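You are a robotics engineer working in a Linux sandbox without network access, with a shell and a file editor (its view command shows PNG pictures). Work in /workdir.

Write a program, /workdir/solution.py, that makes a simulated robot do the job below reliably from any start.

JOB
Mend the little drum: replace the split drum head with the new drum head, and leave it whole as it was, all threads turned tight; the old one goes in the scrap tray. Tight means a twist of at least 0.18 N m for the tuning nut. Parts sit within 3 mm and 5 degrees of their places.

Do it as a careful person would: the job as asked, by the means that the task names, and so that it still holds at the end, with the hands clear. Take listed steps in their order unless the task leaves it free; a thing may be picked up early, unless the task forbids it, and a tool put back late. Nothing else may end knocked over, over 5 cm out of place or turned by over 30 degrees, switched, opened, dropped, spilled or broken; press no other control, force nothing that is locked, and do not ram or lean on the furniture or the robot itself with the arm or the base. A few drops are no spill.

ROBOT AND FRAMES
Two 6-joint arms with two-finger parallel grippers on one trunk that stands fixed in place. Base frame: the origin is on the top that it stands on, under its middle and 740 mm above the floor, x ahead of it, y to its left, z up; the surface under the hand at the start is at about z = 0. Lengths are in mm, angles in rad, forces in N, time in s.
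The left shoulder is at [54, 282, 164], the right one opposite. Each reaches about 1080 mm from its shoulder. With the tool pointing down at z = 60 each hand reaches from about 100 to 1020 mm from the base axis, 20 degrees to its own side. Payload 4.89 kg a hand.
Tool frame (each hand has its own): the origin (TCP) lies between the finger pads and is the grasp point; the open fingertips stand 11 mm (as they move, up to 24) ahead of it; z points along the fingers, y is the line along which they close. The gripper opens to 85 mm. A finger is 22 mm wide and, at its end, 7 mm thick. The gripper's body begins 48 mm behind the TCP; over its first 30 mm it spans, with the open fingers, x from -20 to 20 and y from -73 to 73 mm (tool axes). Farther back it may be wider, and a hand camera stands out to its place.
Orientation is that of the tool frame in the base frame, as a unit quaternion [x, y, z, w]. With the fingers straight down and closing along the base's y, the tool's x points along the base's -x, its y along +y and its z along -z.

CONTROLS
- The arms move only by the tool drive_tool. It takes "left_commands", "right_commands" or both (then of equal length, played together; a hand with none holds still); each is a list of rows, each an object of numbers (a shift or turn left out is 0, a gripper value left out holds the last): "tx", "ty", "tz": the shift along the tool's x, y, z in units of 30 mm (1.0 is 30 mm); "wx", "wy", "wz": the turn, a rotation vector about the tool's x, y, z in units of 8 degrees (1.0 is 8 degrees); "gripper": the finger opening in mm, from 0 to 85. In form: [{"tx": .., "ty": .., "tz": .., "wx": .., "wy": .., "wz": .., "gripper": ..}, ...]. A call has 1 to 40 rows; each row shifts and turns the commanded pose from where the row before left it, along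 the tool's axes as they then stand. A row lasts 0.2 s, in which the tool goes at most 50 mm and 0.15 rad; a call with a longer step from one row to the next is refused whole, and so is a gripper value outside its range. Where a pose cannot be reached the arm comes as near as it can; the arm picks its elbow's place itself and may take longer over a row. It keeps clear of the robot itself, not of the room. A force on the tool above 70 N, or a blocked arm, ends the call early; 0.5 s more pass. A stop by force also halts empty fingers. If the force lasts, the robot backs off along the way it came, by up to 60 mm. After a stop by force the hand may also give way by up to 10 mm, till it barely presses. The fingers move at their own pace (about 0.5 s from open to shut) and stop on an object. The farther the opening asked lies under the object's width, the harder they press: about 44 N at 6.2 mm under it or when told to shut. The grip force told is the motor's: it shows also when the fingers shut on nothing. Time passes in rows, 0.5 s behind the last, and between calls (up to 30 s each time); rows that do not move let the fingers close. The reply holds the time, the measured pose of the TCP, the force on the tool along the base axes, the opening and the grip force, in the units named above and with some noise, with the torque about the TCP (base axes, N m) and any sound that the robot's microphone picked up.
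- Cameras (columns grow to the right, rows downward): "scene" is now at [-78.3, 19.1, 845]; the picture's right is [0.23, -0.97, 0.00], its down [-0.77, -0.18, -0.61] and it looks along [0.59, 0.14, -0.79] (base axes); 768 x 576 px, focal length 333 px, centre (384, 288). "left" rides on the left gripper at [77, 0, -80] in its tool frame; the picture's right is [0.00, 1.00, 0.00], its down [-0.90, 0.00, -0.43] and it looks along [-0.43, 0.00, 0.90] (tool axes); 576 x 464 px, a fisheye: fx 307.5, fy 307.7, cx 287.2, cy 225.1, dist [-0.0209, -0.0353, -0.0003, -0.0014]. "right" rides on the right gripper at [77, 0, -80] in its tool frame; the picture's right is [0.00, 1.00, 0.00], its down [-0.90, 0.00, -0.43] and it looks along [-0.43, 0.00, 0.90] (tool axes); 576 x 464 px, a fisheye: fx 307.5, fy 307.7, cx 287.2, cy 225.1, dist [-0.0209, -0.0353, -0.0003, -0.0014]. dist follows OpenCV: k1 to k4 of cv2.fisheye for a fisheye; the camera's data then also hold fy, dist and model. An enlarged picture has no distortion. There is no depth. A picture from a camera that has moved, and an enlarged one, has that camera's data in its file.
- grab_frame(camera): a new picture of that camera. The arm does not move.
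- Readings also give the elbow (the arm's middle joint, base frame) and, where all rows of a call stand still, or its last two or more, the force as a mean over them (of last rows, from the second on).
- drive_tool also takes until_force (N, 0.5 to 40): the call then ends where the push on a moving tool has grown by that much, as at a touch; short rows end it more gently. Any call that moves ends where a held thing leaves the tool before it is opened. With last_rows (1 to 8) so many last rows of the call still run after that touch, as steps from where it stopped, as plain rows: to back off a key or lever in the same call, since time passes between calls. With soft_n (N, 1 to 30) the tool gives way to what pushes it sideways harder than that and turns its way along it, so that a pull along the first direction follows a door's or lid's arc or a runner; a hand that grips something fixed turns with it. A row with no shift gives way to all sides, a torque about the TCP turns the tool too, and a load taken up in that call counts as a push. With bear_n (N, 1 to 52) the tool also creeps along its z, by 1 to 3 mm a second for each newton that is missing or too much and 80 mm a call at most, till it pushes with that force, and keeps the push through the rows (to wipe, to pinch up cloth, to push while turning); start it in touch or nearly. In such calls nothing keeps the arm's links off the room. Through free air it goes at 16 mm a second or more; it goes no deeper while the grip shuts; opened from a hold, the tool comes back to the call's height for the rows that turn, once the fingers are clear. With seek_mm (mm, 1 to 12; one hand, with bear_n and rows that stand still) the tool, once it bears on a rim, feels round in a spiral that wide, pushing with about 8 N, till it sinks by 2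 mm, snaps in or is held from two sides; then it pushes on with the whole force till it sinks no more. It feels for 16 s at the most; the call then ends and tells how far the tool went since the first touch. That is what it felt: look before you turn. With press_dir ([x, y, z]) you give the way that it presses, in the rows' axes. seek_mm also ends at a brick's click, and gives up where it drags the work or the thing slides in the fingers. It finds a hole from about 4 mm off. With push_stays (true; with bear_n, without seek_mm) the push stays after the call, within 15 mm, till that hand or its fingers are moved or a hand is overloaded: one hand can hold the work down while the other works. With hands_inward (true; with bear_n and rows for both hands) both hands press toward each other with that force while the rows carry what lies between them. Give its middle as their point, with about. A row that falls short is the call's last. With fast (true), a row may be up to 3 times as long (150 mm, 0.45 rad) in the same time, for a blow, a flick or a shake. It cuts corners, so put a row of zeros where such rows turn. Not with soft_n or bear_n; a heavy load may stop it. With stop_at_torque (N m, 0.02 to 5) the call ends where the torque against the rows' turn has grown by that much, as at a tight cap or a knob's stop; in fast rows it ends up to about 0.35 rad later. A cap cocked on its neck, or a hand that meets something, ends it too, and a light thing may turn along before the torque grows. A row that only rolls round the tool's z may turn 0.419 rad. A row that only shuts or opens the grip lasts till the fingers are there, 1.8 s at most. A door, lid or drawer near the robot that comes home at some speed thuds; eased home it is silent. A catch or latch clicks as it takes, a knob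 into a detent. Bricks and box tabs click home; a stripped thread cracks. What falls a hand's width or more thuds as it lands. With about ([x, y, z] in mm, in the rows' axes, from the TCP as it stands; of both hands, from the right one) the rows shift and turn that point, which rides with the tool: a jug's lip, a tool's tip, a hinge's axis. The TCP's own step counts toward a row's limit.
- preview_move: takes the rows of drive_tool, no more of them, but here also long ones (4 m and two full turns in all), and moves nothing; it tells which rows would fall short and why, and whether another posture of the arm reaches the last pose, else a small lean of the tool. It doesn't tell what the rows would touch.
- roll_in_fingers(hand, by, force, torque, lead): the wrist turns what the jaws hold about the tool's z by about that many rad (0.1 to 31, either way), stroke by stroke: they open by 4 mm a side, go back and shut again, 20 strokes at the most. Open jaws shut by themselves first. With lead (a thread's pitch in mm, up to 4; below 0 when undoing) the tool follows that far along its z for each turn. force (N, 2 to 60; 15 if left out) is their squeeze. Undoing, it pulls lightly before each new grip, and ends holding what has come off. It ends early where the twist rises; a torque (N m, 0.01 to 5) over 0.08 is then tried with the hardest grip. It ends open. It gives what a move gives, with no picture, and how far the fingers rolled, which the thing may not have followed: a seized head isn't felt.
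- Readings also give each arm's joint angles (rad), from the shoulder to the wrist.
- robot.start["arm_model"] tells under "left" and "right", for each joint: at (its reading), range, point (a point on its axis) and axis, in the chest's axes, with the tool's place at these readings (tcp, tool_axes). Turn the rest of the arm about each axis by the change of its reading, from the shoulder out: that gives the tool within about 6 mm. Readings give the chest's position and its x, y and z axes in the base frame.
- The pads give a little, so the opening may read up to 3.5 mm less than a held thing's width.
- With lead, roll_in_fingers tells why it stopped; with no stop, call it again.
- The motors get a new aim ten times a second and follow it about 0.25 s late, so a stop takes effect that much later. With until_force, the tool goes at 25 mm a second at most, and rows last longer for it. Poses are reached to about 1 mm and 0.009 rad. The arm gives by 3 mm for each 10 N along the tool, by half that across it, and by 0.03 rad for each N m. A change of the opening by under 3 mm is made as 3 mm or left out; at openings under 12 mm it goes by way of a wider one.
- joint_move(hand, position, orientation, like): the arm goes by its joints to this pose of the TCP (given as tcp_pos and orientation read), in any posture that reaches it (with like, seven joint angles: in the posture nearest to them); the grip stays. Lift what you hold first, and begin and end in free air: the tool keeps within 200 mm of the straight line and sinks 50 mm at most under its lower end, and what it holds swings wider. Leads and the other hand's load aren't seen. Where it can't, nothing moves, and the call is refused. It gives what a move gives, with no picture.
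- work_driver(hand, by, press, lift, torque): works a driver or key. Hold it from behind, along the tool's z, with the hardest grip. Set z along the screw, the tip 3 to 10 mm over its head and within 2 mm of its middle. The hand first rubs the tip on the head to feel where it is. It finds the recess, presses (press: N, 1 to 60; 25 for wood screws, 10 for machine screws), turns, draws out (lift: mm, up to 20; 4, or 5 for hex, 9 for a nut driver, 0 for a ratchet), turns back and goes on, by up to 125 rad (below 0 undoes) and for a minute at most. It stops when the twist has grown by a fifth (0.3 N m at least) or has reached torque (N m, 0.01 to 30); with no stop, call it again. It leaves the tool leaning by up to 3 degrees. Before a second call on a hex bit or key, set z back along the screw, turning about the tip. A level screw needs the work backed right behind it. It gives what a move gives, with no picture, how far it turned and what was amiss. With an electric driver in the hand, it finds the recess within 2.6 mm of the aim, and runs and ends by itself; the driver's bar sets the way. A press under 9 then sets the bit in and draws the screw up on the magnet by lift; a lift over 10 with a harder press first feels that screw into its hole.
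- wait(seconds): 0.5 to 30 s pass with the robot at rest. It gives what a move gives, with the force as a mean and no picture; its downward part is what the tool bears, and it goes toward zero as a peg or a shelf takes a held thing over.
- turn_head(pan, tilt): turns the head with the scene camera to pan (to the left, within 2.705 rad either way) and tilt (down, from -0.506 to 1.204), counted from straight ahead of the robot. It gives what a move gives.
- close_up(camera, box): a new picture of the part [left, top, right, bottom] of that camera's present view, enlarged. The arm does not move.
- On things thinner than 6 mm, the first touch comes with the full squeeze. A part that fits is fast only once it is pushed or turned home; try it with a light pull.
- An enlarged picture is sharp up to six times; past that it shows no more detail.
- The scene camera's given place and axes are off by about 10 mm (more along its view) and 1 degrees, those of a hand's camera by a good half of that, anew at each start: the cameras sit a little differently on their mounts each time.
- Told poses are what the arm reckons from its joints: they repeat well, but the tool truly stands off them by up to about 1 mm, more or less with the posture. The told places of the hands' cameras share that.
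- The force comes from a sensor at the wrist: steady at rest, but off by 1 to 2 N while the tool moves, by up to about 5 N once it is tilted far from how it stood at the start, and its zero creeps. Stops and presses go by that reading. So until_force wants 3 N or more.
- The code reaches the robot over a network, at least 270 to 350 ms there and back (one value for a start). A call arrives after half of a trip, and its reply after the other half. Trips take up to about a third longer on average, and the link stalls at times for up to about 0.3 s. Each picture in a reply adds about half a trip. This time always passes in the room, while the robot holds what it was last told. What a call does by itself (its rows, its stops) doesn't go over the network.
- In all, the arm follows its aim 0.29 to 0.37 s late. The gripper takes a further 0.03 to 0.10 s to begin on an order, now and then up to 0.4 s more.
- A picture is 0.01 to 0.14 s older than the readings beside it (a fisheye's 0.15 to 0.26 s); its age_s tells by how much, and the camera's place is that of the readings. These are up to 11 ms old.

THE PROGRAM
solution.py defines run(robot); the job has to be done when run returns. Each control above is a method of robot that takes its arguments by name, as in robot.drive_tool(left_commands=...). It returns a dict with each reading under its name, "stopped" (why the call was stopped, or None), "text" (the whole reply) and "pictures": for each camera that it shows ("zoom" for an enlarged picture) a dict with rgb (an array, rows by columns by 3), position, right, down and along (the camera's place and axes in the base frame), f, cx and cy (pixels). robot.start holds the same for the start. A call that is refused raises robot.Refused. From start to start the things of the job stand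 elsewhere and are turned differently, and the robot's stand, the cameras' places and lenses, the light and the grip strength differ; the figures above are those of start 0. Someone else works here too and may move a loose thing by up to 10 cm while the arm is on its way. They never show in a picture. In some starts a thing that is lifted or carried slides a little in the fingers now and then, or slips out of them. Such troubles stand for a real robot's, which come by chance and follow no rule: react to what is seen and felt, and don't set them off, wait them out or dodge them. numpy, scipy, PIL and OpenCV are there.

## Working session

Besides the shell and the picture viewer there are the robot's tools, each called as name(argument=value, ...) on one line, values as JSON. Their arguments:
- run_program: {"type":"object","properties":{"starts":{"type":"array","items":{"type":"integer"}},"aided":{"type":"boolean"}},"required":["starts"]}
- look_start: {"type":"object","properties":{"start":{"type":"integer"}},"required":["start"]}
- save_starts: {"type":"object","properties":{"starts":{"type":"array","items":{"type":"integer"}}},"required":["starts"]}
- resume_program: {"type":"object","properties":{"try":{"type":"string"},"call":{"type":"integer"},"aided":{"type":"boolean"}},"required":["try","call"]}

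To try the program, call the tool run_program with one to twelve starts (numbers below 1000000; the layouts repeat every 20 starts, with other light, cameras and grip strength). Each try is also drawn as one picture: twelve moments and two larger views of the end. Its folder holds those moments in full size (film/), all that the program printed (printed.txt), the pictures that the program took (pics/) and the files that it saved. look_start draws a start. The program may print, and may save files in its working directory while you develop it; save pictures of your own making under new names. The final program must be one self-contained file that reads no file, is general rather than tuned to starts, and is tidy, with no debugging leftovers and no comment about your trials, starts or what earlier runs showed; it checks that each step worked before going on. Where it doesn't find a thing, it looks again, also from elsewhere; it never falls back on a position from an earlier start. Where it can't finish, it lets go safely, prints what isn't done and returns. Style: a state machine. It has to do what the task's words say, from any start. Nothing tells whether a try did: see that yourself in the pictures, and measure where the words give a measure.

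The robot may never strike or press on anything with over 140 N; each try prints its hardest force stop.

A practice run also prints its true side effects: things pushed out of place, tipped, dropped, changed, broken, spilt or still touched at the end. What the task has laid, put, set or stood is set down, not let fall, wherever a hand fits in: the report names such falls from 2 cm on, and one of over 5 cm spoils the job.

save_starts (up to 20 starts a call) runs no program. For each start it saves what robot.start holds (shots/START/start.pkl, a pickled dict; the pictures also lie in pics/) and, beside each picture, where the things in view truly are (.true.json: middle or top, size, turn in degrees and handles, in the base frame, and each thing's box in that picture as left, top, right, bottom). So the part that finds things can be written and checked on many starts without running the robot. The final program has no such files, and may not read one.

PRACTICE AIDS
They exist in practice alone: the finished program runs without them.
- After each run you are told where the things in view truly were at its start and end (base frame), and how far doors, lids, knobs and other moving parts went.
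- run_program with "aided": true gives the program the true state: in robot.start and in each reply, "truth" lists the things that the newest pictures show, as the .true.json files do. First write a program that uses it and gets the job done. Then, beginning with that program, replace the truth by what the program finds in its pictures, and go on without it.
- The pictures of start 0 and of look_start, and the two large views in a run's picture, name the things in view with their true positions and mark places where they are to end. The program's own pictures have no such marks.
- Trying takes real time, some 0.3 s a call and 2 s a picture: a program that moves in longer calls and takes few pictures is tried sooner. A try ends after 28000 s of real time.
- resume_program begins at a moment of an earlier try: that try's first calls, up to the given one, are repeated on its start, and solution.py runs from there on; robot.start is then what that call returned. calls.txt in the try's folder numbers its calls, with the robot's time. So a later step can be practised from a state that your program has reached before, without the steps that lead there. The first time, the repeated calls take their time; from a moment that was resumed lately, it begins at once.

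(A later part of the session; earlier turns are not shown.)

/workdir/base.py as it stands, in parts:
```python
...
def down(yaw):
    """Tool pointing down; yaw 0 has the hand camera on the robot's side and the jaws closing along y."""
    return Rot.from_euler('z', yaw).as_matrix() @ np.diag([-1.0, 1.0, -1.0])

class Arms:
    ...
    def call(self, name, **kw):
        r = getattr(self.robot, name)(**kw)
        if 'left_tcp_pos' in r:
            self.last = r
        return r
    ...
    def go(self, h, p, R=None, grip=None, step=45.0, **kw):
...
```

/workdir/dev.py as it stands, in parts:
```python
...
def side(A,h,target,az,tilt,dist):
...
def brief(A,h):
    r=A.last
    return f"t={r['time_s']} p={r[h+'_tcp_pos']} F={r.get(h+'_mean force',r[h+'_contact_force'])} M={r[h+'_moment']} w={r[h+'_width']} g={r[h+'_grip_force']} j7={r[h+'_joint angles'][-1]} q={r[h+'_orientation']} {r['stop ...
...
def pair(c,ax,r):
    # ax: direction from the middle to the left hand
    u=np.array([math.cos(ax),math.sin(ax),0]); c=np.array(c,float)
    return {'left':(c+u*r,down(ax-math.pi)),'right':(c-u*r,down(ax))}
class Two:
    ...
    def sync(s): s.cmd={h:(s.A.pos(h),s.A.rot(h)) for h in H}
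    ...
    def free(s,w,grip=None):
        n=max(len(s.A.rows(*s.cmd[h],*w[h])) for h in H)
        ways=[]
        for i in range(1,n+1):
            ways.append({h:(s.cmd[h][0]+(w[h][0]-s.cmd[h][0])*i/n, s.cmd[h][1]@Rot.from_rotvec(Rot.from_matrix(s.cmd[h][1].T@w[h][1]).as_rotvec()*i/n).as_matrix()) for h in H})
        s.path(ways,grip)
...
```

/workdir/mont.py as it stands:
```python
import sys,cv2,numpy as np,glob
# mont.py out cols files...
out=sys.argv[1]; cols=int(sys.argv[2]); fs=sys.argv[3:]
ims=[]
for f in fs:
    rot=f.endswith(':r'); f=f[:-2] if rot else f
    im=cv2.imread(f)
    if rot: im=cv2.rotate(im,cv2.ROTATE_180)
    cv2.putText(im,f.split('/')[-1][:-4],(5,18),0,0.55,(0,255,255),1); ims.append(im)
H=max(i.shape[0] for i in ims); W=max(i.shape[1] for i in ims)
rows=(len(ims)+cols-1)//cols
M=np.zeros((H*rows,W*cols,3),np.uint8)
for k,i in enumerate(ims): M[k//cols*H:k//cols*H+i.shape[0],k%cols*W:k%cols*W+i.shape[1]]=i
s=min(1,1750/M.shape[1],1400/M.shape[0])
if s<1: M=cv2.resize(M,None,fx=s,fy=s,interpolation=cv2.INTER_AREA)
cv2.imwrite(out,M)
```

resume_program(try="006_start0", call=108, aided=true)

```text
start 0: the program ran to its end; ended at 388 s after 63 calls; force stops 0; side effects: none; picture: runs/007_start0/film.png
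truly, at the start (base frame, mm): drum shell middle [397.0, 55.0, 58.0], turned -74.0 degrees; new drum head middle [251.0, 324.0, 37.0], turned 164.0 degrees; drum hoop middle [398.0, 56.0, 106.0], turned -74.0 degrees; tuning nut middle [486.0, 81.0, 113.0], turned -74.0 degrees; tuning nut middle [310.0, 125.0, 113.0], turned -74.0 degrees; tuning nut middle [359.0, -50.0, 113.0], turned -74.0 degrees; split drum head middle [385.0, 52.0, 95.0], turned -74.0 degrees; scrap top [400.0, -230.0, 4.0], turned -90.0 degrees; drum leaflet middle [657.0, 150.0, 133.0], turned -95.0 degrees; stock box middle [760.0, 450.0, 28.0], turned -89.0 degrees; scrap tray middle [400.0, -230.0, 15.0], turned -90.0 degrees; single sleeve middle [688.0, -452.0, 10.0], turned -89.0 degrees; single sleeve middle [693.0, -447.0, 6.0], turned -89.0 degrees; single sleeve middle [693.0, -454.0, 2.0], turned -93.0 degrees
truly, at the end (base frame, mm): drum shell middle [397.0, 55.0, 58.0], turned -74.0 degrees; new drum head middle [251.0, 324.0, 37.0], turned 164.0 degrees; drum hoop middle [183.0, -10.0, 10.0], turned -92.0 degrees; tuning nut middle [521.0, 300.0, 14.0], turned 131.0 degrees; tuning nut middle [520.0, 359.0, 14.0], turned 132.0 degrees; tuning nut middle [460.0, 360.0, 14.0], turned 122.0 degrees; split drum head middle [400.0, -230.0, 11.0], turned -45.0 degrees; scrap top [400.0, -230.0, 4.0], turned -90.0 degrees; scrap tray middle [400.0, -230.0, 15.0], turned -90.0 degrees; round block middle [251.0, 324.0, 21.0], turned 164.0 degrees; drum leaflet middle [657.0, 150.0, 133.0], turned -95.0 degrees
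 0.6] F=[-1.5, 11.0, 5.3] M=[0.13, 0.05, -0.12] w=40.4 | e=[-0.5 -3.3  0.7] F=[0.3, -10.7, 5.2] M=[-0.08, -0.04, -0.07] w=40.0
z26 346.4 e=[0.5 3.2 0.4] F=[-1.0, 11.4, 5.3] M=[0.14, 0.11, -0.11] w=40.4 | e=[-0.5 -3.2  0.9] F=[0.7, -14.3, 6.3] M=[-0.09, -0.04, -0.06] w=40.4
open 347.6 e=[ 1.3  0.  -0.7] F=[-0.1, -0.3, 0.7] M=[0.04, -0.02, 0.03] w=40.0 | e=[-0.6  0.2 -0.3] F=[-0.2, 0.5, 0.6] M=[-0.07, -0.01, 0.0] w=40.0
[([183.0, -10.0, 10.0], -92.0, 0)]
down 356.5 e=[ 1.3 -0.1 -0.1] F=[-0.3, -0.3, 0.9] M=[0.05, -0.05, 0.04] w=40.0 | e=[-0.7  0.5  0.1] F=[-0.4, 0.1, 0.8] M=[-0.01, -0.05, 0.03] w=40.0
r96 358.7 e=[ 0.6 -0.5 -0.1] F=[-0.1, 0.4, 0.7] M=[-0.03, 0.02, 0.02] w=40.4 | e=[-0.3  0.3  0.6] F=[-0.1, -0.7, 0.8] M=[0.07, -0.04, 0.0] w=40.0
r95 359.9 e=[ 0.3  0.2 -0.1] F=[-1.2, 3.0, 1.0] M=[0.01, -0.01, 0.0] w=40.4 | e=[ 0.4 -0.5  0.6] F=[1.0, -3.3, 0.7] M=[0.01, -0.06, -0.02] w=40.0
r94 361.0 e=[ 0.3  1.  -0.1] F=[-2.5, 6.5, 1.2] M=[0.09, 0.05, 0.0] w=40.4 | e=[ 0.2 -1.4  0.6] F=[1.8, -7.0, 1.2] M=[-0.06, -0.1, -0.01] w=40.0
r93 362.2 e=[ 0.   2.  -0.3] F=[-3.3, 10.4, 2.1] M=[0.1, 0.02, 0.03] w=40.4 | e=[ 1.1 -2.2  0.6] F=[2.5, -9.8, 1.6] M=[-0.1, -0.06, 0.0] w=40.0
lift 364.9 e=[-0.1  2.2 -1. ] F=[-3.1, 8.1, -0.5] M=[0.14, -0.04, -0.01] w=40.4 | e=[ 0.8 -2.1 -0.2] F=[2.7, -7.9, -0.2] M=[-0.19, -0.02, 0.0] w=40.0
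[([385.0, 52.0, 151.0], -74.0, 0)] [([397.0, 55.0, 58.0], -74.0, 0)]
over 369.9 e=[-1.6  1.4 -0.3] F=[-5.7, 6.9, 0.4] M=[0.05, 0.09, 0.13] w=40.4 | e=[ 1.5 -1.7  0.2] F=[5.3, -6.2, -0.2] M=[-0.16, -0.13, 0.09] w=40.0
[([400.0, -230.0, 152.0], -45.0, 0)]
low 373.4 e=[-1.   1.1 -0.7] F=[-6.1, 6.3, 0.5] M=[0.13, 0.01, 0.11] w=40.4 | e=[ 1.8 -2.   0.5] F=[5.6, -6.6, 0.7] M=[-0.12, -0.08, 0.04] w=40.0
z32 374.6 e=[-1.6  1.1 -0.6] F=[-5.9, 6.6, 0.5] M=[0.09, 0.02, 0.12] w=40.4 | e=[ 1.3 -1.7  1. ] F=[5.5, -6.3, 0.6] M=[-0.14, -0.08, 0.06] w=40.0
z29 375.8 e=[-1.   1.6 -0.9] F=[-5.0, 5.4, 0.4] M=[0.1, 0.02, 0.11] w=40.4 | e=[ 1.9 -1.6  0. ] F=[4.6, -5.2, 0.7] M=[-0.12, -0.07, 0.07] w=40.0
z28 377.0 e=[-1.3  1.4 -0.7] F=[-5.2, 5.4, 0.2] M=[0.07, -0.01, 0.09] w=40.4 | e=[ 1.7 -1.8  0.7] F=[5.0, -5.2, 0.9] M=[-0.12, -0.02, 0.05] w=40.0
z27 378.2 e=[-1.3  1.3 -0.4] F=[-6.5, 6.8, 0.4] M=[0.1, 0.0, 0.11] w=40.4 | e=[ 1.8 -1.7  0.9] F=[5.8, -6.7, 0.6] M=[-0.11, -0.1, 0.06] w=40.0
open 379.4 e=[ 0.7 -0.8  0. ] F=[0.0, -0.2, 0.3] M=[0.05, 0.0, 0.03] w=40.4 | e=[-0.2  0.2 -0.4] F=[-0.3, 0.2, 0.9] M=[-0.03, -0.04, 0.01] w=40.0
[([400.0, -230.0, 11.0], -45.0, 0)]
```

```bash
cd /workdir; cat runs/007_start0/printed.txt; ls runs/007_start0/pics/*.png | xargs -n1 basename | tr '\n' ' '
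```

```text
above 318.1 e=[0.7 0.3 0.4] F=[0.4, -1.0, 0.6] M=[0.17, 0.05, 0.03] w=40.4 | e=[-0.3  0.8  0. ] F=[-0.3, -0.2, 0.6] M=[0.02, -0.06, 0.03] w=40.0
down 321.0 e=[ 0.9 -0.4  0. ] F=[-0.1, 0.1, 1.0] M=[0.0, -0.01, 0.03] w=40.0 | e=[-0.4  0.5  0.2] F=[-0.5, -0.2, 0.7] M=[0.03, -0.06, 0.01] w=40.0
r97 323.2 e=[ 0.4 -0.   0.3] F=[-0.3, 0.1, 0.4] M=[-0.01, -0.04, 0.04] w=40.0 | e=[0.2 0.5 0.9] F=[0.3, -1.3, 1.1] M=[0.02, -0.04, -0.02] w=40.0
r96 324.4 e=[0.3 0.6 0.4] F=[-0.7, 3.0, 1.0] M=[0.02, 0.03, -0.03] w=40.4 | e=[ 0.4 -0.3  0.8] F=[1.0, -3.5, 0.8] M=[-0.05, -0.04, 0.01] w=40.0
r95 325.5 e=[0.3 1.6 0.4] F=[-3.7, 6.8, 1.9] M=[0.05, 0.06, -0.09] w=40.4 | e=[ 0.9 -1.2  0.8] F=[2.0, -7.2, 1.1] M=[-0.02, -0.05, 0.01] w=40.0
r94 326.7 e=[-0.1  2.3  0.4] F=[-3.0, 10.5, 2.4] M=[0.11, 0.04, -0.08] w=40.4 | e=[ 0.9 -2.2  0.8] F=[4.0, -9.9, 0.8] M=[-0.11, -0.08, 0.01] w=40.0
r93 327.9 e=[-0.1  3.2  0.6] F=[-5.9, 14.1, 3.5] M=[0.08, 0.04, -0.08] w=40.4 | e=[ 1.4 -3.2  0.8] F=[3.4, -13.4, 1.6] M=[-0.15, -0.09, 0.03] w=40.0
lift 329.5 e=[-0.4  2.9 -1.2] F=[-4.6, 12.4, -1.2] M=[0.19, 0.08, -0.15] w=40.4 | e=[ 0.8 -3.4 -1.1] F=[4.6, -12.7, -1.1] M=[-0.13, -0.09, -0.02] w=40.0
[([251.0, 324.0, 37.0], 164.0, 0), ([398.0, 55.0, 114.0], -74.0, 0), ([385.0, 52.0, 95.0], -74.0, 0)]
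lift 332.5 e=[-0.2  3.2 -1.5] F=[-4.6, 13.1, -1.1] M=[0.22, 0.1, -0.14] w=40.4 | e=[ 1.1 -3.4 -1. ] F=[4.8, -13.3, -1.5] M=[-0.21, -0.08, -0.05] w=40.0
[([251.0, 324.0, 37.0], 164.0, 0), ([398.0, 56.0, 150.0], -74.0, 0), ([385.0, 52.0, 95.0], -74.0, 0)]
over 337.1 e=[ 0.5  3.2 -1.5] F=[-0.2, 10.1, -0.8] M=[0.15, 0.07, -0.03] w=40.4 | e=[-0.2 -3.  -1.3] F=[0.7, -9.7, -0.9] M=[-0.18, 0.01, -0.03] w=40.0
[([183.0, -10.0, 150.0], -91.0, 0)]
low 340.5 e=[ 0.4  3.2 -1.9] F=[-1.8, 8.8, -0.8] M=[0.17, -0.05, -0.13] w=40.4 | e=[-0.6 -3.  -1. ] F=[1.4, -8.7, -0.7] M=[-0.18, 0.02, -0.13] w=40.0
z32 341.7 e=[ 0.6  3.  -1.3] F=[-1.5, 9.6, -0.6] M=[0.17, -0.05, -0.09] w=40.4 | e=[-0.9 -3.3 -1.1] F=[1.2, -9.9, -0.6] M=[-0.11, 0.01, -0.11] w=40.0
z29 342.9 e=[ 0.5  3.1 -0.6] F=[-1.6, 10.1, 3.1] M=[0.15, -0.02, -0.11] w=40.4 | e=[-0.8 -3.4 -0.2] F=[0.0, -10.0, 3.9] M=[-0.13, -0.08, -0.1] w=40.0
z28 344.0 e=[0.6 3.1 0. ] F=[-1.4, 11.3, 5.4] M=[0.09, 0.06, -0.11] w=40.4 | e=[-0.8 -3.3  0. ] F=[0.0, -10.6, 5.0] M=[-0.09, -0.1, -0.1] w=40.0
z27 345.2 e=[0.6 3.1 0.6] F=[-1.5, 11.0, 5.3] M=[0.13, 0.05, -0.12] w=40.4 | e=[-0.5 -3.3  0.7] F=[0.3, -10.7, 5.2] M=[-0.08, -0.04, -0.07] w=40.0
z26 346.4 e=[0.5 3.2 0.4] F=[-1.0, 11.4, 5.3] M=[0.14, 0.11, -0.11] w=40.4 | e=[-0.5 -3.2  0.9] F=[0.7, -14.3, 6.3] M=[-0.09, -0.04, -0.06] w=40.4
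open 347.6 e=[ 1.3  0.  -0.7] F=[-0.1, -0.3, 0.7] M=[0.04, -0.02, 0.03] w=40.0 | e=[-0.6  0.2 -0.3] F=[-0.2, 0.5, 0.6] M=[-0.07, -0.01, 0.0] w=40.0
[([183.0, -10.0, 10.0], -92.0, 0)]
down 356.5 e=[ 1.3 -0.1 -0.1] F=[-0.3, -0.3, 0.9] M=[0.05, -0.05, 0.04] w=40.0 | e=[-0.7  0.5  0.1] F=[-0.4, 0.1, 0.8] M=[-0.01, -0.05, 0.03] w=40.0
r96 358.7 e=[ 0.6 -0.5 -0.1] F=[-0.1, 0.4, 0.7] M=[-0.03, 0.02, 0.02] w=40.4 | e=[-0.3  0.3  0.6] F=[-0.1, -0.7, 0.8] M=[0.07, -0.04, 0.0] w=40.0
r95 359.9 e=[ 0.3  0.2 -0.1] F=[-1.2, 3.0, 1.0] M=[0.01, -0.01, 0.0] w=40.4 | e=[ 0.4 -0.5  0.6] F=[1.0, -3.3, 0.7] M=[0.01, -0.06, -0.02] w=40.0
r94 361.0 e=[ 0.3  1.  -0.1] F=[-2.5, 6.5, 1.2] M=[0.09, 0.05, 0.0] w=40.4 | e=[ 0.2 -1.4  0.6] F=[1.8, -7.0, 1.2] M=[-0.06, -0.1, -0.01] w=40.0
r93 362.2 e=[ 0.   2.  -0.3] F=[-3.3, 10.4, 2.1] M=[0.1, 0.02, 0.03] w=40.4 | e=[ 1.1 -2.2  0.6] F=[2.5, -9.8, 1.6] M=[-0.1, -0.06, 0.0] w=40.0
lift 364.9 e=[-0.1  2.2 -1. ] F=[-3.1, 8.1, -0.5] M=[0.14, -0.04, -0.01] w=40.4 | e=[ 0.8 -2.1 -0.2] F=[2.7, -7.9, -0.2] M=[-0.19, -0.02, 0.0] w=40.0
[([385.0, 52.0, 151.0], -74.0, 0)] [([397.0, 55.0, 58.0], -74.0, 0)]
over 369.9 e=[-1.6  1.4 -0.3] F=[-5.7, 6.9, 0.4] M=[0.05, 0.09, 0.13] w=40.4 | e=[ 1.5 -1.7  0.2] F=[5.3, -6.2, -0.2] M=[-0.16, -0.13, 0.09] w=40.0
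[([400.0, -230.0, 152.0], -45.0, 0)]
low 373.4 e=[-1.   1.1 -0.7] F=[-6.1, 6.3, 0.5] M=[0.13, 0.01, 0.11] w=40.4 | e=[ 1.8 -2.   0.5] F=[5.6, -6.6, 0.7] M=[-0.12, -0.08, 0.04] w=40.0
z32 374.6 e=[-1.6  1.1 -0.6] F=[-5.9, 6.6, 0.5] M=[0.09, 0.02, 0.12] w=40.4 | e=[ 1.3 -1.7  1. ] F=[5.5, -6.3, 0.6] M=[-0.14, -0.08, 0.06] w=40.0
z29 375.8 e=[-1.   1.6 -0.9] F=[-5.0, 5.4, 0.4] M=[0.1, 0.02, 0.11] w=40.4 | e=[ 1.9 -1.6  0. ] F=[4.6, -5.2, 0.7] M=[-0.12, -0.07, 0.07] w=40.0
z28 377.0 e=[-1.3  1.4 -0.7] F=[-5.2, 5.4, 0.2] M=[0.07, -0.01, 0.09] w=40.4 | e=[ 1.7 -1.8  0.7] F=[5.0, -5.2, 0.9] M=[-0.12, -0.02, 0.05] w=40.0
z27 378.2 e=[-1.3  1.3 -0.4] F=[-6.5, 6.8, 0.4] M=[0.1, 0.0, 0.11] w=40.4 | e=[ 1.8 -1.7  0.9] F=[5.8, -6.7, 0.6] M=[-0.11, -0.1, 0.06] w=40.0
open 379.4 e=[ 0.7 -0.8  0. ] F=[0.0, -0.2, 0.3] M=[0.05, 0.0, 0.03] w=40.4 | e=[-0.2  0.2 -0.4] F=[-0.3, 0.2, 0.9] M=[-0.03, -0.04, 0.01] w=40.0
[([400.0, -230.0, 11.0], -45.0, 0)]
140_left.png 143_left.png 144_right.png 146_left.png 147_right.png 154_left.png 155_right.png 157_left.png 158_right.png 161_left.png 162_right.png 170_left.png 171_right.png 173_left.png 174_right.png 176_left.png 177_right.png 180_left.png 181_right.png 187_left.png 188_right.png 190_left.png 191_right.png 199_left.png 200_right.png 202_left.png 203_right.png 205_left.png 206_right.png 207_zoom.png 
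```

```bash
cd /workdir; P=runs/007_start0/pics; python3 mont.py v/a.png 3 $P/143_left.png $P/147_right.png $P/157_left.png $P/173_left.png $P/176_left.png $P/188_right.png $P/202_left.png $P/205_left.png $P/207_zoom.png
```

```text
(no output)
```

View /workdir/v/a.png

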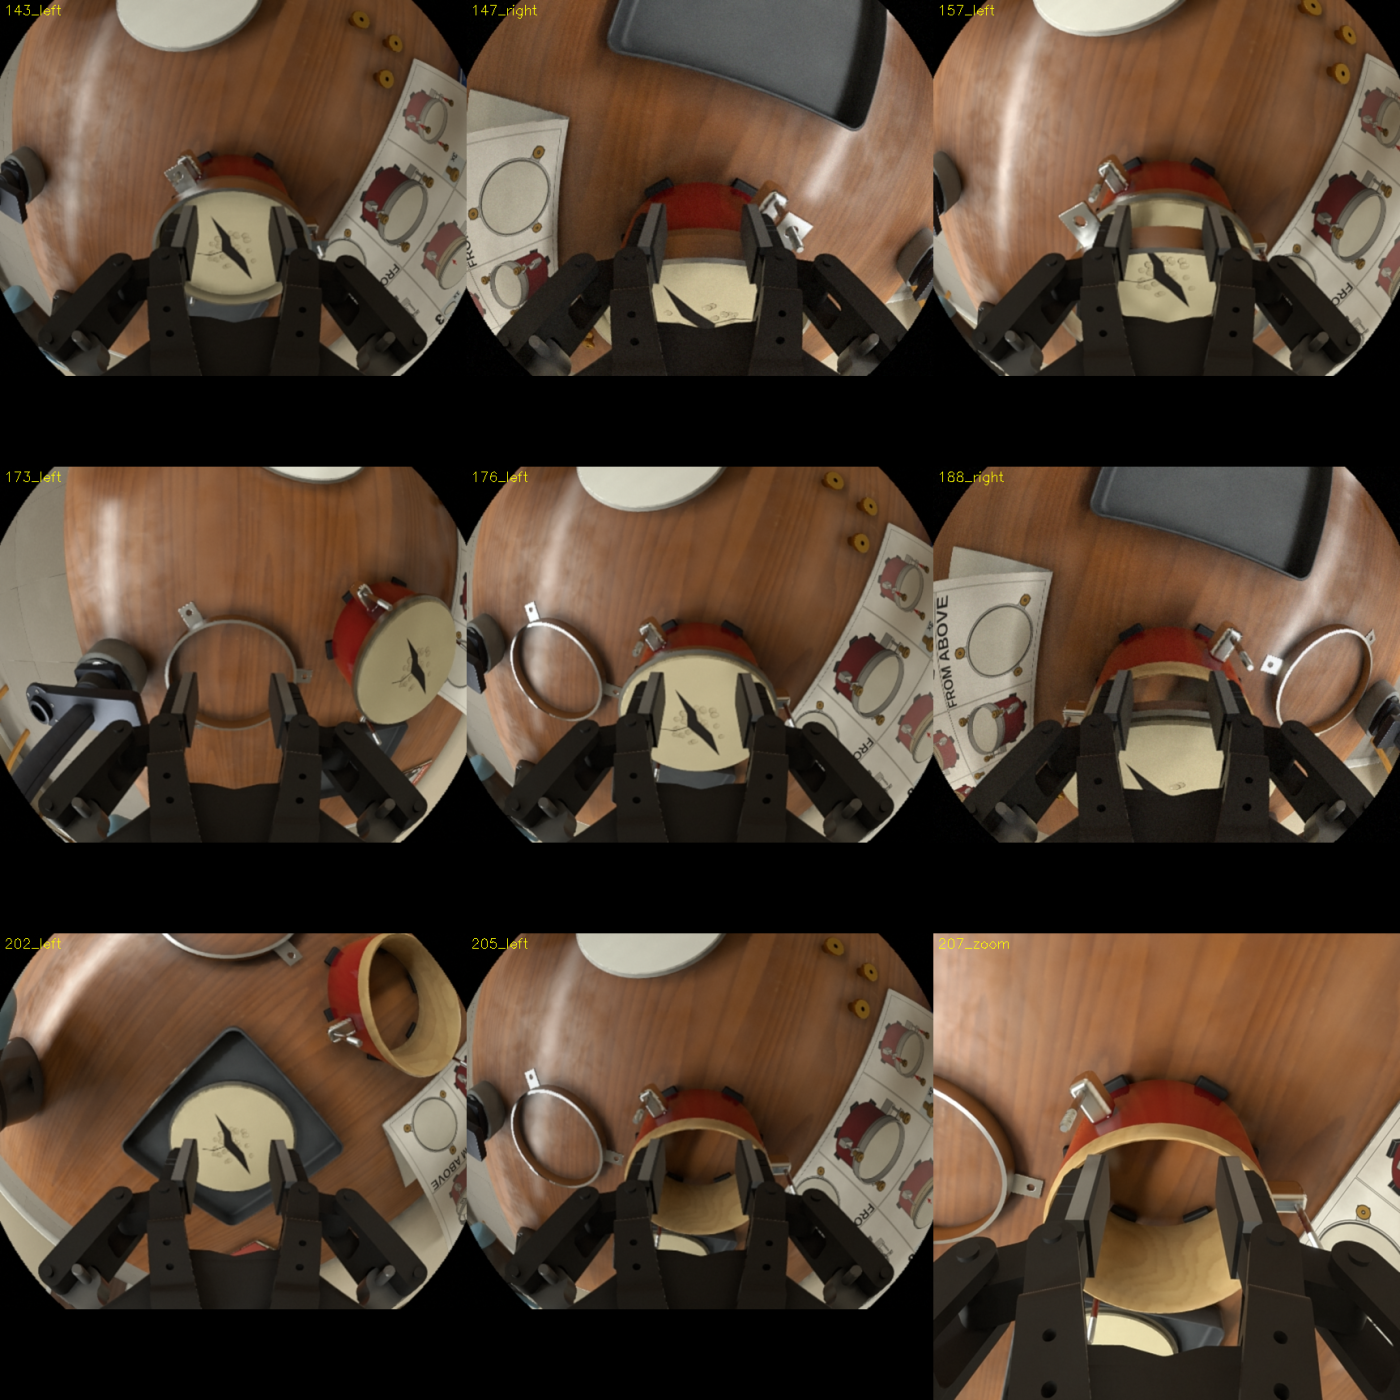

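```bash
cd /workdir; cat > e7.py <<'EOF'
def prev(A,W,ways):
    rows={h:[] for h in H}; cur=dict(W.cmd)
    for w in ways:
        for h in H:
            rows[h]+=A.rows(*cur[h],*w[h],n=1,grip=40); cur[h]=w[h]
    return A.robot.preview_move(left_commands=rows['left'],right_commands=rows['right'])
def run(robot):
    A = Arms(robot); W=Two(A)
    W.free(pair([400,200,220],1.57,104),grip=40)
    t=time.time()
    for k,c in enumerate(([259,397],[251,324],[279,392],[285,344],[304,391],[306,448],[324,400],[477,410])):
        for a in (30,50,70,90,110,130):
            ax=math.radians(a)
            r=prev(A,W,[pair([c[0]+120,c[1]-60,200],ax,104),pair([c[0]+60,c[1]-30,100],ax,104),pair([*c,100],ax,104),pair([*c,50],ax,104)])
            if k==0 and a==30: print(r)
            print(c,a,r['text'][:330].replace('\n',' / '))
    print(time.time()-t)
EOF
cat base.py dev.py e7.py > solution.py
```

```text
(no output)
```

run_program(starts=[0])

```text
start 0: the program ran to its end; ended at 20 s after 49 calls; force stops 0; side effects: none; picture: runs/008_start0/film.png
truly, at the start (base frame, mm): drum shell middle [397.0, 55.0, 58.0], turned -74.0 degrees; new drum head middle [251.0, 324.0, 37.0], turned 164.0 degrees; drum hoop middle [398.0, 56.0, 106.0], turned -74.0 degrees; tuning nut middle [486.0, 81.0, 113.0], turned -74.0 degrees; tuning nut middle [310.0, 125.0, 113.0], turned -74.0 degrees; tuning nut middle [359.0, -50.0, 113.0], turned -74.0 degrees; split drum head middle [385.0, 52.0, 95.0], turned -74.0 degrees; scrap top [400.0, -230.0, 4.0], turned -90.0 degrees; drum leaflet middle [657.0, 150.0, 133.0], turned -95.0 degrees; stock box middle [760.0, 450.0, 28.0], turned -89.0 degrees; scrap tray middle [400.0, -230.0, 15.0], turned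 -90.0 degrees; single sleeve middle [688.0, -452.0, 10.0], turned -89.0 degrees; single sleeve middle [693.0, -447.0, 6.0], turned -89.0 degrees; single sleeve middle [693.0, -454.0, 2.0], turned -93.0 degrees
truly, at the end (base frame, mm): drum shell middle [397.0, 55.0, 58.0], turned -74.0 degrees; new drum head middle [251.0, 324.0, 37.0], turned 164.0 degrees; drum hoop middle [398.0, 56.0, 106.0], turned -74.0 degrees; tuning nut middle [486.0, 81.0, 113.0], turned -74.0 degrees; tuning nut middle [310.0, 125.0, 113.0], turned -74.0 degrees; tuning nut middle [359.0, -50.0, 113.0], turned -74.0 degrees; split drum head middle [385.0, 52.0, 95.0], turned -74.0 degrees; scrap top [400.0, -230.0, 4.0], turned -90.0 degrees; drum leaflet middle [657.0, 150.0, 133.0], turned -95.0 degrees; scrap tray middle [400.0, -230.0, 15.0], turned -90.0 degrees; stock box middle [760.0, 450.0, 28.0], turned -89.0 degrees
448] 70 left hand would fall short: row 3 (row 3: the arm would meet the other arm; short by 39.0 mm and 0.0 rad; another posture of the arm reaches the last pose) / right hand would fall short: row 3 (row 3: the arm would meet the other arm; short by 24.0 mm and 0.0 rad; no clear posture reaches the last pose from here; it does with the 
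[306, 448] 90 left hand would fall short: row 3, 4 (row 3: the arm would meet the other arm; short by 13.0 mm and 0.0 rad; another posture of the arm reaches the last pose) / right hand would fall short: row 3, 4 (row 3: the arm would meet the other arm; short by 18.0 mm and 0.0 rad; no clear posture reaches the last pose from here; it does wit
[306, 448] 110 every row is in reach
[306, 448] 130 left hand would fall short: row 3, 4 (row 3: the arm would meet the other arm; short by 21.0 mm and 0.0 rad; no clear posture reaches the last pose from here; it does with the tool turned by [-0.175, 0.192, 0.0] rad about the base axes)
[324, 400] 30 left hand would fall short: row 3, 4 (row 3: the arm would meet the other arm; short by 43.0 mm and 0.0 rad; another posture of the arm reaches the last pose) / right hand would fall short: row 3 (row 3: the arm would meet the other arm; short by 52.0 mm and 0.0 rad; no clear posture reaches the last pose from here; it does with t
[324, 400] 50 every row is in reach
[324, 400] 70 every row is in reach
[324, 400] 90 every row is in reach
[324, 400] 110 every row is in reach
[324, 400] 130 left hand would fall short: row 4 (row 4: the arm would meet the robot's body; short by 41.0 mm and 0.0 rad; no clear posture reaches the last pose from here; it does with the tool turned by [-0.175, 0.192, 0.0] rad about the base axes) / right hand would fall short: row 4 (row 4: the arm would meet the other arm; short by 30.0 mm
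[477, 410] 30 every row is in reach
[477, 410] 50 every row is in reach
[477, 410] 70 every row is in reach
[477, 410] 90 every row is in reach
[477, 410] 110 right hand would fall short: row 1 (row 1: joint 3 at its end (1 is at the shoulder); short by 4.0 mm and 0.0 rad; no clear posture reaches the last pose from here; it does with the tool turned by [0.244, 0.087, 0.0] rad about the base axes)
[477, 410] 130 right hand would fall short: row 1, 2 (row 1: joint 3 at its end (1 is at the shoulder); short by 41.0 mm and 0.087 rad; no clear posture reaches the last pose from here; it does with the tool turned by [0.262, -0.017, 0.0] rad about the base axes)
19.22533082962036
```

```bash
cd /workdir; cat runs/008_start0/printed.txt | cut -c1-420 | head -30
```

```text
{'stopped': None, 'text': 'left hand would fall short: row 2, 3, 4 (row 2: the arm would meet the other arm; short by 46.0 mm and 0.0 rad; another posture of the arm reaches the last pose)\nright hand would fall short: row 2 (row 2: the arm would meet the other arm; short by 54.0 mm and 0.0 rad; no clear posture reaches the last pose from here)', 'left hand would fall short': 'row 2, 3, 4 (row 2: the arm would meet t
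[259, 397] 30 left hand would fall short: row 2, 3, 4 (row 2: the arm would meet the other arm; short by 46.0 mm and 0.0 rad; another posture of the arm reaches the last pose) / right hand would fall short: row 2 (row 2: the arm would meet the other arm; short by 54.0 mm and 0.0 rad; no clear posture reaches the last pose from here)
[259, 397] 50 left hand would fall short: row 2 (row 2: the arm would meet the other arm; short by 11.0 mm and 0.0 rad; another posture of the arm reaches the last pose) / right hand would fall short: row 2 (row 2: the arm would meet the other arm; short by 11.0 mm and 0.0 rad; no clear posture reaches the last pose from here; it does with the 
[259, 397] 70 left hand would fall short: row 3 (row 3: the arm would meet the other arm; short by 58.0 mm and 0.0 rad; another posture of the arm reaches the last pose) / right hand would fall short: row 3 (row 3: the arm would meet the other arm; short by 58.0 mm and 0.0 rad; another posture of the arm reaches the last pose)
[259, 397] 90 left hand would fall short: row 3 (row 3: the arm would meet the other arm; short by 46.0 mm and 0.0 rad; no clear posture reaches the last pose from here; it does with the tool turned by [0.0, 0.262, 0.0] rad about the base axes) / right hand would fall short: row 3 (row 3: the arm would meet the other arm; short by 45.0 mm and 0
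[259, 397] 110 left hand would fall short: row 3, 4 (row 3: the arm would meet the robot's body; short by 20.0 mm and 0.0 rad; no clear posture reaches the last pose from here; it does with the tool turned by [-0.087, 0.244, 0.0] rad about the base axes) / right hand would fall short: row 3, 4 (row 3: the arm would meet the other arm; short by 1
[259, 397] 130 left hand would fall short: row 2, 3, 4 (row 2: the arm would meet the robot's body; short by 21.0 mm and 0.0 rad; no clear posture reaches the last pose from here; it does with the tool turned by [-0.332, 0.401, 0.0] rad about the base axes)
[251, 324] 30 left hand would fall short: row 3 (row 3: the arm would meet the other arm; short by 55.0 mm and 0.0 rad; another posture of the arm reaches the last pose) / right hand would fall short: row 3 (row 3: the arm would meet the other arm; short by 63.0 mm and 0.0 rad; no clear posture reaches the last pose from here)
[251, 324] 50 left hand would fall short: row 3 (row 3: the arm would meet the other arm; short by 66.0 mm and 0.0 rad; another posture of the arm reaches the last pose) / right hand would fall short: row 3 (row 3: the arm would meet the other arm; short by 56.0 mm and 0.0 rad; no clear posture reaches the last pose from here; it does with the 
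[251, 324] 70 left hand would fall short: row 3 (row 3: the arm would meet the other arm; short by 39.0 mm and 0.0 rad; no clear posture reaches the last pose from here; it does with the tool turned by [0.087, 0.244, 0.0] rad about the base axes) / right hand would fall short: row 3 (row 3: the arm would meet the other arm; short by 24.0 mm and
[251, 324] 90 left hand would fall short: row 3, 4 (row 3: the arm would meet the robot's body; short by 11.0 mm and 0.0 rad; no clear posture reaches the last pose from here; it does with the tool turned by [0.0, 0.262, 0.0] rad about the base axes) / right hand would fall short: row 3 (row 3: the arm would meet the other arm; short by 6.0 mm 
[251, 324] 110 left hand would fall short: row 3, 4 (row 3: the arm would meet the robot's body; short by 56.0 mm and 0.0 rad; no clear posture reaches the last pose from here; it does with the tool turned by [-0.175, 0.489, 0.0] rad about the base axes)
[251, 324] 130 left hand would fall short: row 2, 3, 4 (row 2: the arm would meet the robot's body; short by 24.0 mm and 0.0 rad; no clear posture reaches the last pose from here)
[279, 392] 30 left hand would fall short: row 2, 3, 4 (row 2: the arm would meet the other arm; short by 21.0 mm and 0.0 rad; another posture of the arm reaches the last pose) / right hand would fall short: row 2 (row 2: the arm would meet the other arm; short by 21.0 mm and 0.0 rad; no clear posture reaches the last pose from here)
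[279, 392] 50 left hand would fall short: row 3 (row 3: the arm would meet the other arm; short by 66.0 mm and 0.0 rad; another posture of the arm reaches the last pose) / right hand would fall short: row 3 (row 3: the arm would meet the other arm; short by 56.0 mm and 0.0 rad; no clear posture reaches the last pose from here; it does with the 
[279, 392] 70 left hand would fall short: row 3 (row 3: the arm would meet the other arm; short by 42.0 mm and 0.0 rad; another posture of the arm reaches the last pose) / right hand would fall short: row 3 (row 3: the arm would meet the other arm; short by 50.0 mm and 0.0 rad; another posture of the arm reaches the last pose)
[279, 392] 90 left hand would fall short: row 3, 4 (row 3: the arm would meet the other arm; short by 15.0 mm and 0.0 rad; another posture of the arm reaches the last pose) / right hand would fall short: row 3, 4 (row 3: the arm would meet the other arm; short by 27.0 mm and 0.0 rad; another posture of the arm reaches the last pose)
[279, 392] 110 left hand would fall short: row 4 (row 4: the arm would meet the robot's body; short by 23.0 mm and 0.0 rad; no clear posture reaches the last pose from here; it does with the tool turned by [-0.087, 0.244, 0.0] rad about the base axes)
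[279, 392] 130 left hand would fall short: row 3, 4 (row 3: the arm would meet the robot's body; short by 60.0 mm and 0.0 rad; no clear posture reaches the last pose from here; it does with the tool turned by [0.017, 0.262, 0.0] rad about the base axes)
[285, 344] 30 left hand would fall short: row 3 (row 3: the arm would meet the other arm; short by 43.0 mm and 0.0 rad; another posture of the arm reaches the last pose) / right hand would fall short: row 3 (row 3: the arm would meet the other arm; short by 53.0 mm and 0.0 rad; no clear posture reaches the last pose from here; it does with the 
[285, 344] 50 left hand would fall short: row 3 (row 3: the arm would meet the other arm; short by 24.0 mm and 0.0 rad; another posture of the arm reaches the last pose) / right hand would fall short: row 3 (row 3: the arm would meet the other arm; short by 42.0 mm and 0.0 rad; another posture of the arm reaches the last pose)
[285, 344] 70 left hand would fall short: row 3, 4 (row 3: the arm would meet the other arm; short by 13.0 mm and 0.0 rad; another posture of the arm reaches the last pose) / right hand would fall short: row 3, 4 (row 3: the arm would meet the other arm; short by 22.0 mm and 0.0 rad; another posture of the arm reaches the last pose)
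[285, 344] 90 every row is in reach
[285, 344] 110 left hand would fall short: row 3, 4 (row 3: the arm would meet the robot's body; short by 16.0 mm and 0.0 rad; no clear posture reaches the last pose from here; it does with the tool turned by [-0.087, 0.244, 0.0] rad about the base axes)
[285, 344] 130 left hand would fall short: row 3, 4 (row 3: the arm would meet the robot's body; short by 53.0 mm and 0.0 rad; no clear posture reaches the last pose from here; it does with the tool turned by [0.052, 0.524, 0.0] rad about the base axes)
[304, 391] 30 left hand would fall short: row 3, 4 (row 3: the arm would meet the other arm; short by 57.0 mm and 0.0 rad; another posture of the arm reaches the last pose) / right hand would fall short: row 3 (row 3: the arm would meet the other arm; short by 67.0 mm and 0.0 rad; no clear posture reaches the last pose from here; it does with t
[304, 391] 50 left hand would fall short: row 3 (row 3: the arm would meet the other arm; short by 24.0 mm and 0.0 rad; another posture of the arm reaches the last pose) / right hand would fall short: row 3 (row 3: the arm would meet the other arm; short by 24.0 mm and 0.0 rad; another posture of the arm reaches the last pose)
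[304, 391] 70 left hand would fall short: row 3, 4 (row 3: the arm would meet the other arm; short by 23.0 mm and 0.0 rad; another posture of the arm reaches the last pose) / right hand would fall short: row 3, 4 (row 3: the arm would meet the other arm; short by 27.0 mm and 0.0 rad; another posture of the arm reaches the last pose)
[304, 391] 90 left hand would fall short: row 4 (row 4: the arm would meet the other arm; short by 28.0 mm and 0.0 rad; another posture of the arm reaches the last pose) / right hand would fall short: row 4 (row 4: the arm would meet the other arm; short by 50.0 mm and 0.0 rad; no clear posture reaches the last pose from here; it does with the 
[304, 391] 110 left hand would fall short: row 4 (row 4: the arm would meet the robot's body; short by 9.0 mm and 0.0 rad; no clear posture reaches the last pose from here; it does with the tool turned by [-0.087, 0.244, 0.0] rad about the base axes)
```

```bash
cd /workdir; cat >> dev.py <<'EOF'
def prev(A,W,ways,grip=40):
    hs=list(ways[0]); rows={h:[] for h in hs}; cur=dict(W.cmd)
    for w in ways:
        for h in hs:
            rows[h]+=A.rows(*cur[h],*w[h],n=1,grip=grip); cur[h]=w[h]
    return A.robot.preview_move(**{h+'_commands':rows[h] for h in hs})
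def lpair(c,ax,r,lean,flip=False):
    u=np.array([math.cos(ax),math.sin(ax),0]); c=np.array(c,float)
    L=Rot.from_rotvec(u*lean).as_matrix()
    out={}
    for h,s,y in (('left',1,ax-math.pi),('right',-1,ax-math.pi if flip else ax)):
        R=L@down(y); out[h]=(c+s*u*r-R[:,2]*8,R)
    return out
def code(r):
    t=r['text']
    if t.startswith('every'): return '  ok '
    import re
    m=re.search(r'(left|right) hand would fall short: row (\d+).*?: ([^;]*); short by ([\d.]+)',t)
    why='o' if 'other' in m[3] else 'b' if 'body' in m[3] else 'j' if 'joint' in m[3] else '?'
    return f"{m[1][0]}{m[2]}{why}{int(float(m[4])):<2d}"
EOF
cat > e8.py <<'EOF'
def run(robot):
    A = Arms(robot); W=Two(A)
    # look at the left hand
    A.go('left',[420,150,330],down(0),grip=30)
    p,R=side(A,'right',[400,150,440],math.radians(90),100,330)
    A.go('right',p,R); A.call('grab_frame',camera='right'); print(brief(A,'left'))
    A.go('left',[420,150,330],down(-1.57)); A.call('grab_frame',camera='right')
    A.go('right',[400,-250,330],down(0))
    # calibration views
    for yaw,z,off in ((0,330,(37,0)),(1.5,330,(0,37)),(-1.5,330,(0,-37)),(-2.9,330,(-36,-9)),(0,250,(60,50)),(0,400,(20,-60))):
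        A.go('left',[385+off[0],52+off[1],z],down(yaw),grip=85)
        A.call('grab_frame',camera='left')
        A.call('close_up',camera='left',box=[137,0,437,300]); print(brief(A,'left'))
    W.sync()
    for h,o in (('left','right'),('right','left')):
        A.go(o,[400,330 if o=='left' else -330,330],down(0)); A.go(h,[300,50,250],down(0)); W.sync()
        for n in ([102,-16],[116,73],[116,177],[122,1],[152,204],[585,75]):
            s=''
            for yaw in range(-150,181,30):
                y=math.radians(yaw)
                s+=code(prev(A,W,[{h:(np.array([300,50,250.]),down(y))},{h:(np.array([*n,250.]),down(y))},{h:(np.array([*n,141.]),down(y))}]))+' '
            print(h,n,s)
    A.go('right',[400,-100,300],down(0)); W.sync()
    W.free(pair([400,200,220],1.57,104),grip=20)
    for c in ([259,397],[251,324],[279,392],[306,448],[230,400]):
      for lean in (20,32,45):
        s=''
        for a in (50,70,90,110,130):
            ax=math.radians(a); l=math.radians(lean)
            s+=code(prev(A,W,[lpair([400,300,120],ax,104,l),lpair([*c,75],ax,104,l),lpair([*c,34],ax,104,l),lpair([*c,34],ax,94,l),lpair([*c,60],ax,94,l)],20))+' '
        print(c,lean,s)
EOF
cat base.py dev.py e8.py > solution.py
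```

```text
(no output)
```

run_program(starts=[0], aided=true)

```text
start 0: the program ran to its end; ended at 132 s after 249 calls; force stops 0; side effects: none; picture: runs/009_start0/film.png
truly, at the start (base frame, mm): drum shell middle [397.0, 55.0, 58.0], turned -74.0 degrees; new drum head middle [251.0, 324.0, 37.0], turned 164.0 degrees; drum hoop middle [398.0, 56.0, 106.0], turned -74.0 degrees; tuning nut middle [486.0, 81.0, 113.0], turned -74.0 degrees; tuning nut middle [310.0, 125.0, 113.0], turned -74.0 degrees; tuning nut middle [359.0, -50.0, 113.0], turned -74.0 degrees; split drum head middle [385.0, 52.0, 95.0], turned -74.0 degrees; scrap top [400.0, -230.0, 4.0], turned -90.0 degrees; drum leaflet middle [657.0, 150.0, 133.0], turned -95.0 degrees; stock box middle [760.0, 450.0, 28.0], turned -89.0 degrees; scrap tray middle [400.0, -230.0, 15.0], turned -90.0 degrees; single sleeve middle [688.0, -452.0, 10.0], turned -89.0 degrees; single sleeve middle [693.0, -447.0, 6.0], turned -89.0 degrees; single sleeve middle [693.0, -454.0, 2.0], turned -93.0 degrees
truly, at the end (base frame, mm): drum shell middle [397.0, 55.0, 58.0], turned -74.0 degrees; new drum head middle [251.0, 324.0, 37.0], turned 164.0 degrees; drum hoop middle [398.0, 56.0, 106.0], turned -74.0 degrees; tuning nut middle [486.0, 81.0, 113.0], turned -74.0 degrees; tuning nut middle [310.0, 125.0, 113.0], turned -74.0 degrees; tuning nut middle [359.0, -50.0, 113.0], turned -74.0 degrees; split drum head middle [385.0, 52.0, 95.0], turned -74.0 degrees; scrap top [400.0, -230.0, 4.0], turned -90.0 degrees; drum leaflet middle [657.0, 150.0, 133.0], turned -95.0 degrees; scrap tray middle [400.0, -230.0, 15.0], turned -90.0 degrees; stock box middle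 [760.0, 450.0, 28.0], turned -89.0 degrees
.8, 329.7] F=[0.2, 0.7, 0.3] M=[-0.1, 0.05, 0.0] w=84.8 g=0.0 j7=0.531 q=[0.002, 1.0, 0.001, 0.001] None
t=21.7 p=[385.5, 89.2, 329.6] F=[-0.3, -0.2, 0.4] M=[0.03, -0.05, 0.01] w=84.8 g=0.1 j7=2.0 q=[-0.682, 0.731, -0.001, -0.001] None
t=28.2 p=[384.2, 14.5, 329.6] F=[-0.4, 0.7, 0.6] M=[-0.09, -0.04, 0.0] w=84.8 g=0.0 j7=-0.867 q=[0.683, 0.731, 0.0, -0.001] None
t=32.1 p=[349.2, 43.2, 330.2] F=[0.0, -0.1, 0.4] M=[0.03, 0.0, 0.01] w=84.8 g=0.1 j7=-2.269 q=[0.993, 0.121, 0.0, 0.002] None
t=38.5 p=[445.5, 102.4, 250.1] F=[-0.7, -0.2, 0.5] M=[0.04, -0.1, 0.02] w=84.8 g=0.3 j7=0.422 q=[-0.002, 1.0, 0.002, -0.001] None
t=41.5 p=[403.9, -8.1, 400.3] F=[-0.3, 0.4, -0.1] M=[-0.04, -0.03, -0.01] w=84.8 g=0.1 j7=0.651 q=[-0.001, 1.0, 0.001, 0.003] None
left [102, -16]   ok    ok    ok    ok    ok    ok    ok    ok    ok  l2j78 l1j1    ok  
left [116, 73]   ok    ok    ok    ok    ok    ok    ok    ok    ok  l2j18 l1j1    ok  
left [116, 177]   ok    ok    ok    ok    ok    ok    ok    ok    ok    ok  l1j1    ok  
left [122, 1]   ok    ok    ok    ok    ok    ok    ok    ok    ok  l2j53 l1j1    ok  
left [152, 204]   ok    ok    ok    ok    ok    ok    ok    ok    ok    ok  l1j1    ok  
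left [585, 75]   ok    ok    ok    ok    ok    ok    ok    ok    ok    ok  l1j1    ok  
right [102, -16] r1j1  r2j85   ok    ok    ok    ok    ok    ok    ok    ok    ok  r1j2  
right [116, 73] r1j1  r2j105   ok    ok    ok    ok    ok    ok    ok    ok    ok  r1j2  
right [116, 177] r1j1  r2j152 r3o50 r3o79 r3o88 r2o7  r2o15 r2o10 r3o37 r3o39 r3o61 r1j2  
right [122, 1] r1j1  r2j71   ok    ok    ok    ok    ok    ok    ok    ok    ok  r1j2  
right [152, 204] r1j1  r2j140 r3o109 r3o56 r3o61 r3o82 r2o5  r2o9  r3o109 r3o35 r3o33 r1j2  
right [585, 75] r1j1    ok    ok    ok    ok    ok    ok    ok    ok    ok    ok  r1j2  
[259, 397] 20 l2o43 l2o21   ok    ok  l2b37 
[259, 397] 32   ok  l2o7    ok    ok  r2j33 
[259, 397] 45   ok    ok    ok    ok  r1j32 
[251, 324] 20 l2o7    ok    ok  l3b35 l2b59 
[251, 324] 32   ok    ok    ok    ok  l2b44 
[251, 324] 45   ok    ok    ok    ok  l2b28 
[279, 392] 20 l2o19 l3o32   ok    ok    ok  
[279, 392] 32   ok    ok    ok    ok  r2j89 
[279, 392] 45   ok    ok    ok    ok  r1j32 
[306, 448] 20   ok    ok    ok    ok  r2j46 
[306, 448] 32   ok    ok    ok  r2j23 r2j177 
[306, 448] 45   ok    ok    ok  r2j156 r1j32 
[230, 400] 20 l2o61 l2o51 l2o32 l2o4  l2b78 
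[230, 400] 32 l2o34 l2o35 l2o10 l2o8  l2b6  
[230, 400] 45 l2o10   ok    ok    ok  l3b41
```

```bash
cd /workdir; cat runs/009_start0/printed.txt | cut -c1-220;  P=runs/009_start0/pics; python3 mont.py v/a.png 3 $(ls $P/*.png | grep -v 000_ | head -9)
```

```text
t=6.0 p=[420.2, 150.3, 329.7] F=[0.4, 0.6, 0.4] M=[-0.07, 0.06, 0.0] w=30.0 g=0.1 j7=0.34 q=[0.0, 1.0, 0.0, 0.0] None
t=17.6 p=[421.3, 51.8, 329.7] F=[0.2, 0.7, 0.3] M=[-0.1, 0.05, 0.0] w=84.8 g=0.0 j7=0.531 q=[0.002, 1.0, 0.001, 0.001] None
t=21.7 p=[385.5, 89.2, 329.6] F=[-0.3, -0.2, 0.4] M=[0.03, -0.05, 0.01] w=84.8 g=0.1 j7=2.0 q=[-0.682, 0.731, -0.001, -0.001] None
t=28.2 p=[384.2, 14.5, 329.6] F=[-0.4, 0.7, 0.6] M=[-0.09, -0.04, 0.0] w=84.8 g=0.0 j7=-0.867 q=[0.683, 0.731, 0.0, -0.001] None
t=32.1 p=[349.2, 43.2, 330.2] F=[0.0, -0.1, 0.4] M=[0.03, 0.0, 0.01] w=84.8 g=0.1 j7=-2.269 q=[0.993, 0.121, 0.0, 0.002] None
t=38.5 p=[445.5, 102.4, 250.1] F=[-0.7, -0.2, 0.5] M=[0.04, -0.1, 0.02] w=84.8 g=0.3 j7=0.422 q=[-0.002, 1.0, 0.002, -0.001] None
t=41.5 p=[403.9, -8.1, 400.3] F=[-0.3, 0.4, -0.1] M=[-0.04, -0.03, -0.01] w=84.8 g=0.1 j7=0.651 q=[-0.001, 1.0, 0.001, 0.003] None
left [102, -16]   ok    ok    ok    ok    ok    ok    ok    ok    ok  l2j78 l1j1    ok  
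left [116, 73]   ok    ok    ok    ok    ok    ok    ok    ok    ok  l2j18 l1j1    ok  
left [116, 177]   ok    ok    ok    ok    ok    ok    ok    ok    ok    ok  l1j1    ok  
left [122, 1]   ok    ok    ok    ok    ok    ok    ok    ok    ok  l2j53 l1j1    ok  
left [152, 204]   ok    ok    ok    ok    ok    ok    ok    ok    ok    ok  l1j1    ok  
left [585, 75]   ok    ok    ok    ok    ok    ok    ok    ok    ok    ok  l1j1    ok  
right [102, -16] r1j1  r2j85   ok    ok    ok    ok    ok    ok    ok    ok    ok  r1j2  
right [116, 73] r1j1  r2j105   ok    ok    ok    ok    ok    ok    ok    ok    ok  r1j2  
right [116, 177] r1j1  r2j152 r3o50 r3o79 r3o88 r2o7  r2o15 r2o10 r3o37 r3o39 r3o61 r1j2  
right [122, 1] r1j1  r2j71   ok    ok    ok    ok    ok    ok    ok    ok    ok  r1j2  
right [152, 204] r1j1  r2j140 r3o109 r3o56 r3o61 r3o82 r2o5  r2o9  r3o109 r3o35 r3o33 r1j2  
right [585, 75] r1j1    ok    ok    ok    ok    ok    ok    ok    ok    ok    ok  r1j2  
[259, 397] 20 l2o43 l2o21   ok    ok  l2b37 
[259, 397] 32   ok  l2o7    ok    ok  r2j33 
[259, 397] 45   ok    ok    ok    ok  r1j32 
[251, 324] 20 l2o7    ok    ok  l3b35 l2b59 
[251, 324] 32   ok    ok    ok    ok  l2b44 
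[251, 324] 45   ok    ok    ok    ok  l2b28 
[279, 392] 20 l2o19 l3o32   ok    ok    ok  
[279, 392] 32   ok    ok    ok    ok  r2j89 
[279, 392] 45   ok    ok    ok    ok  r1j32 
[306, 448] 20   ok    ok    ok    ok  r2j46 
[306, 448] 32   ok    ok    ok  r2j23 r2j177 
[306, 448] 45   ok    ok    ok  r2j156 r1j32 
[230, 400] 20 l2o61 l2o51 l2o32 l2o4  l2b78 
[230, 400] 32 l2o34 l2o35 l2o10 l2o8  l2b6  
[230, 400] 45 l2o10   ok    ok    ok  l3b41 
```

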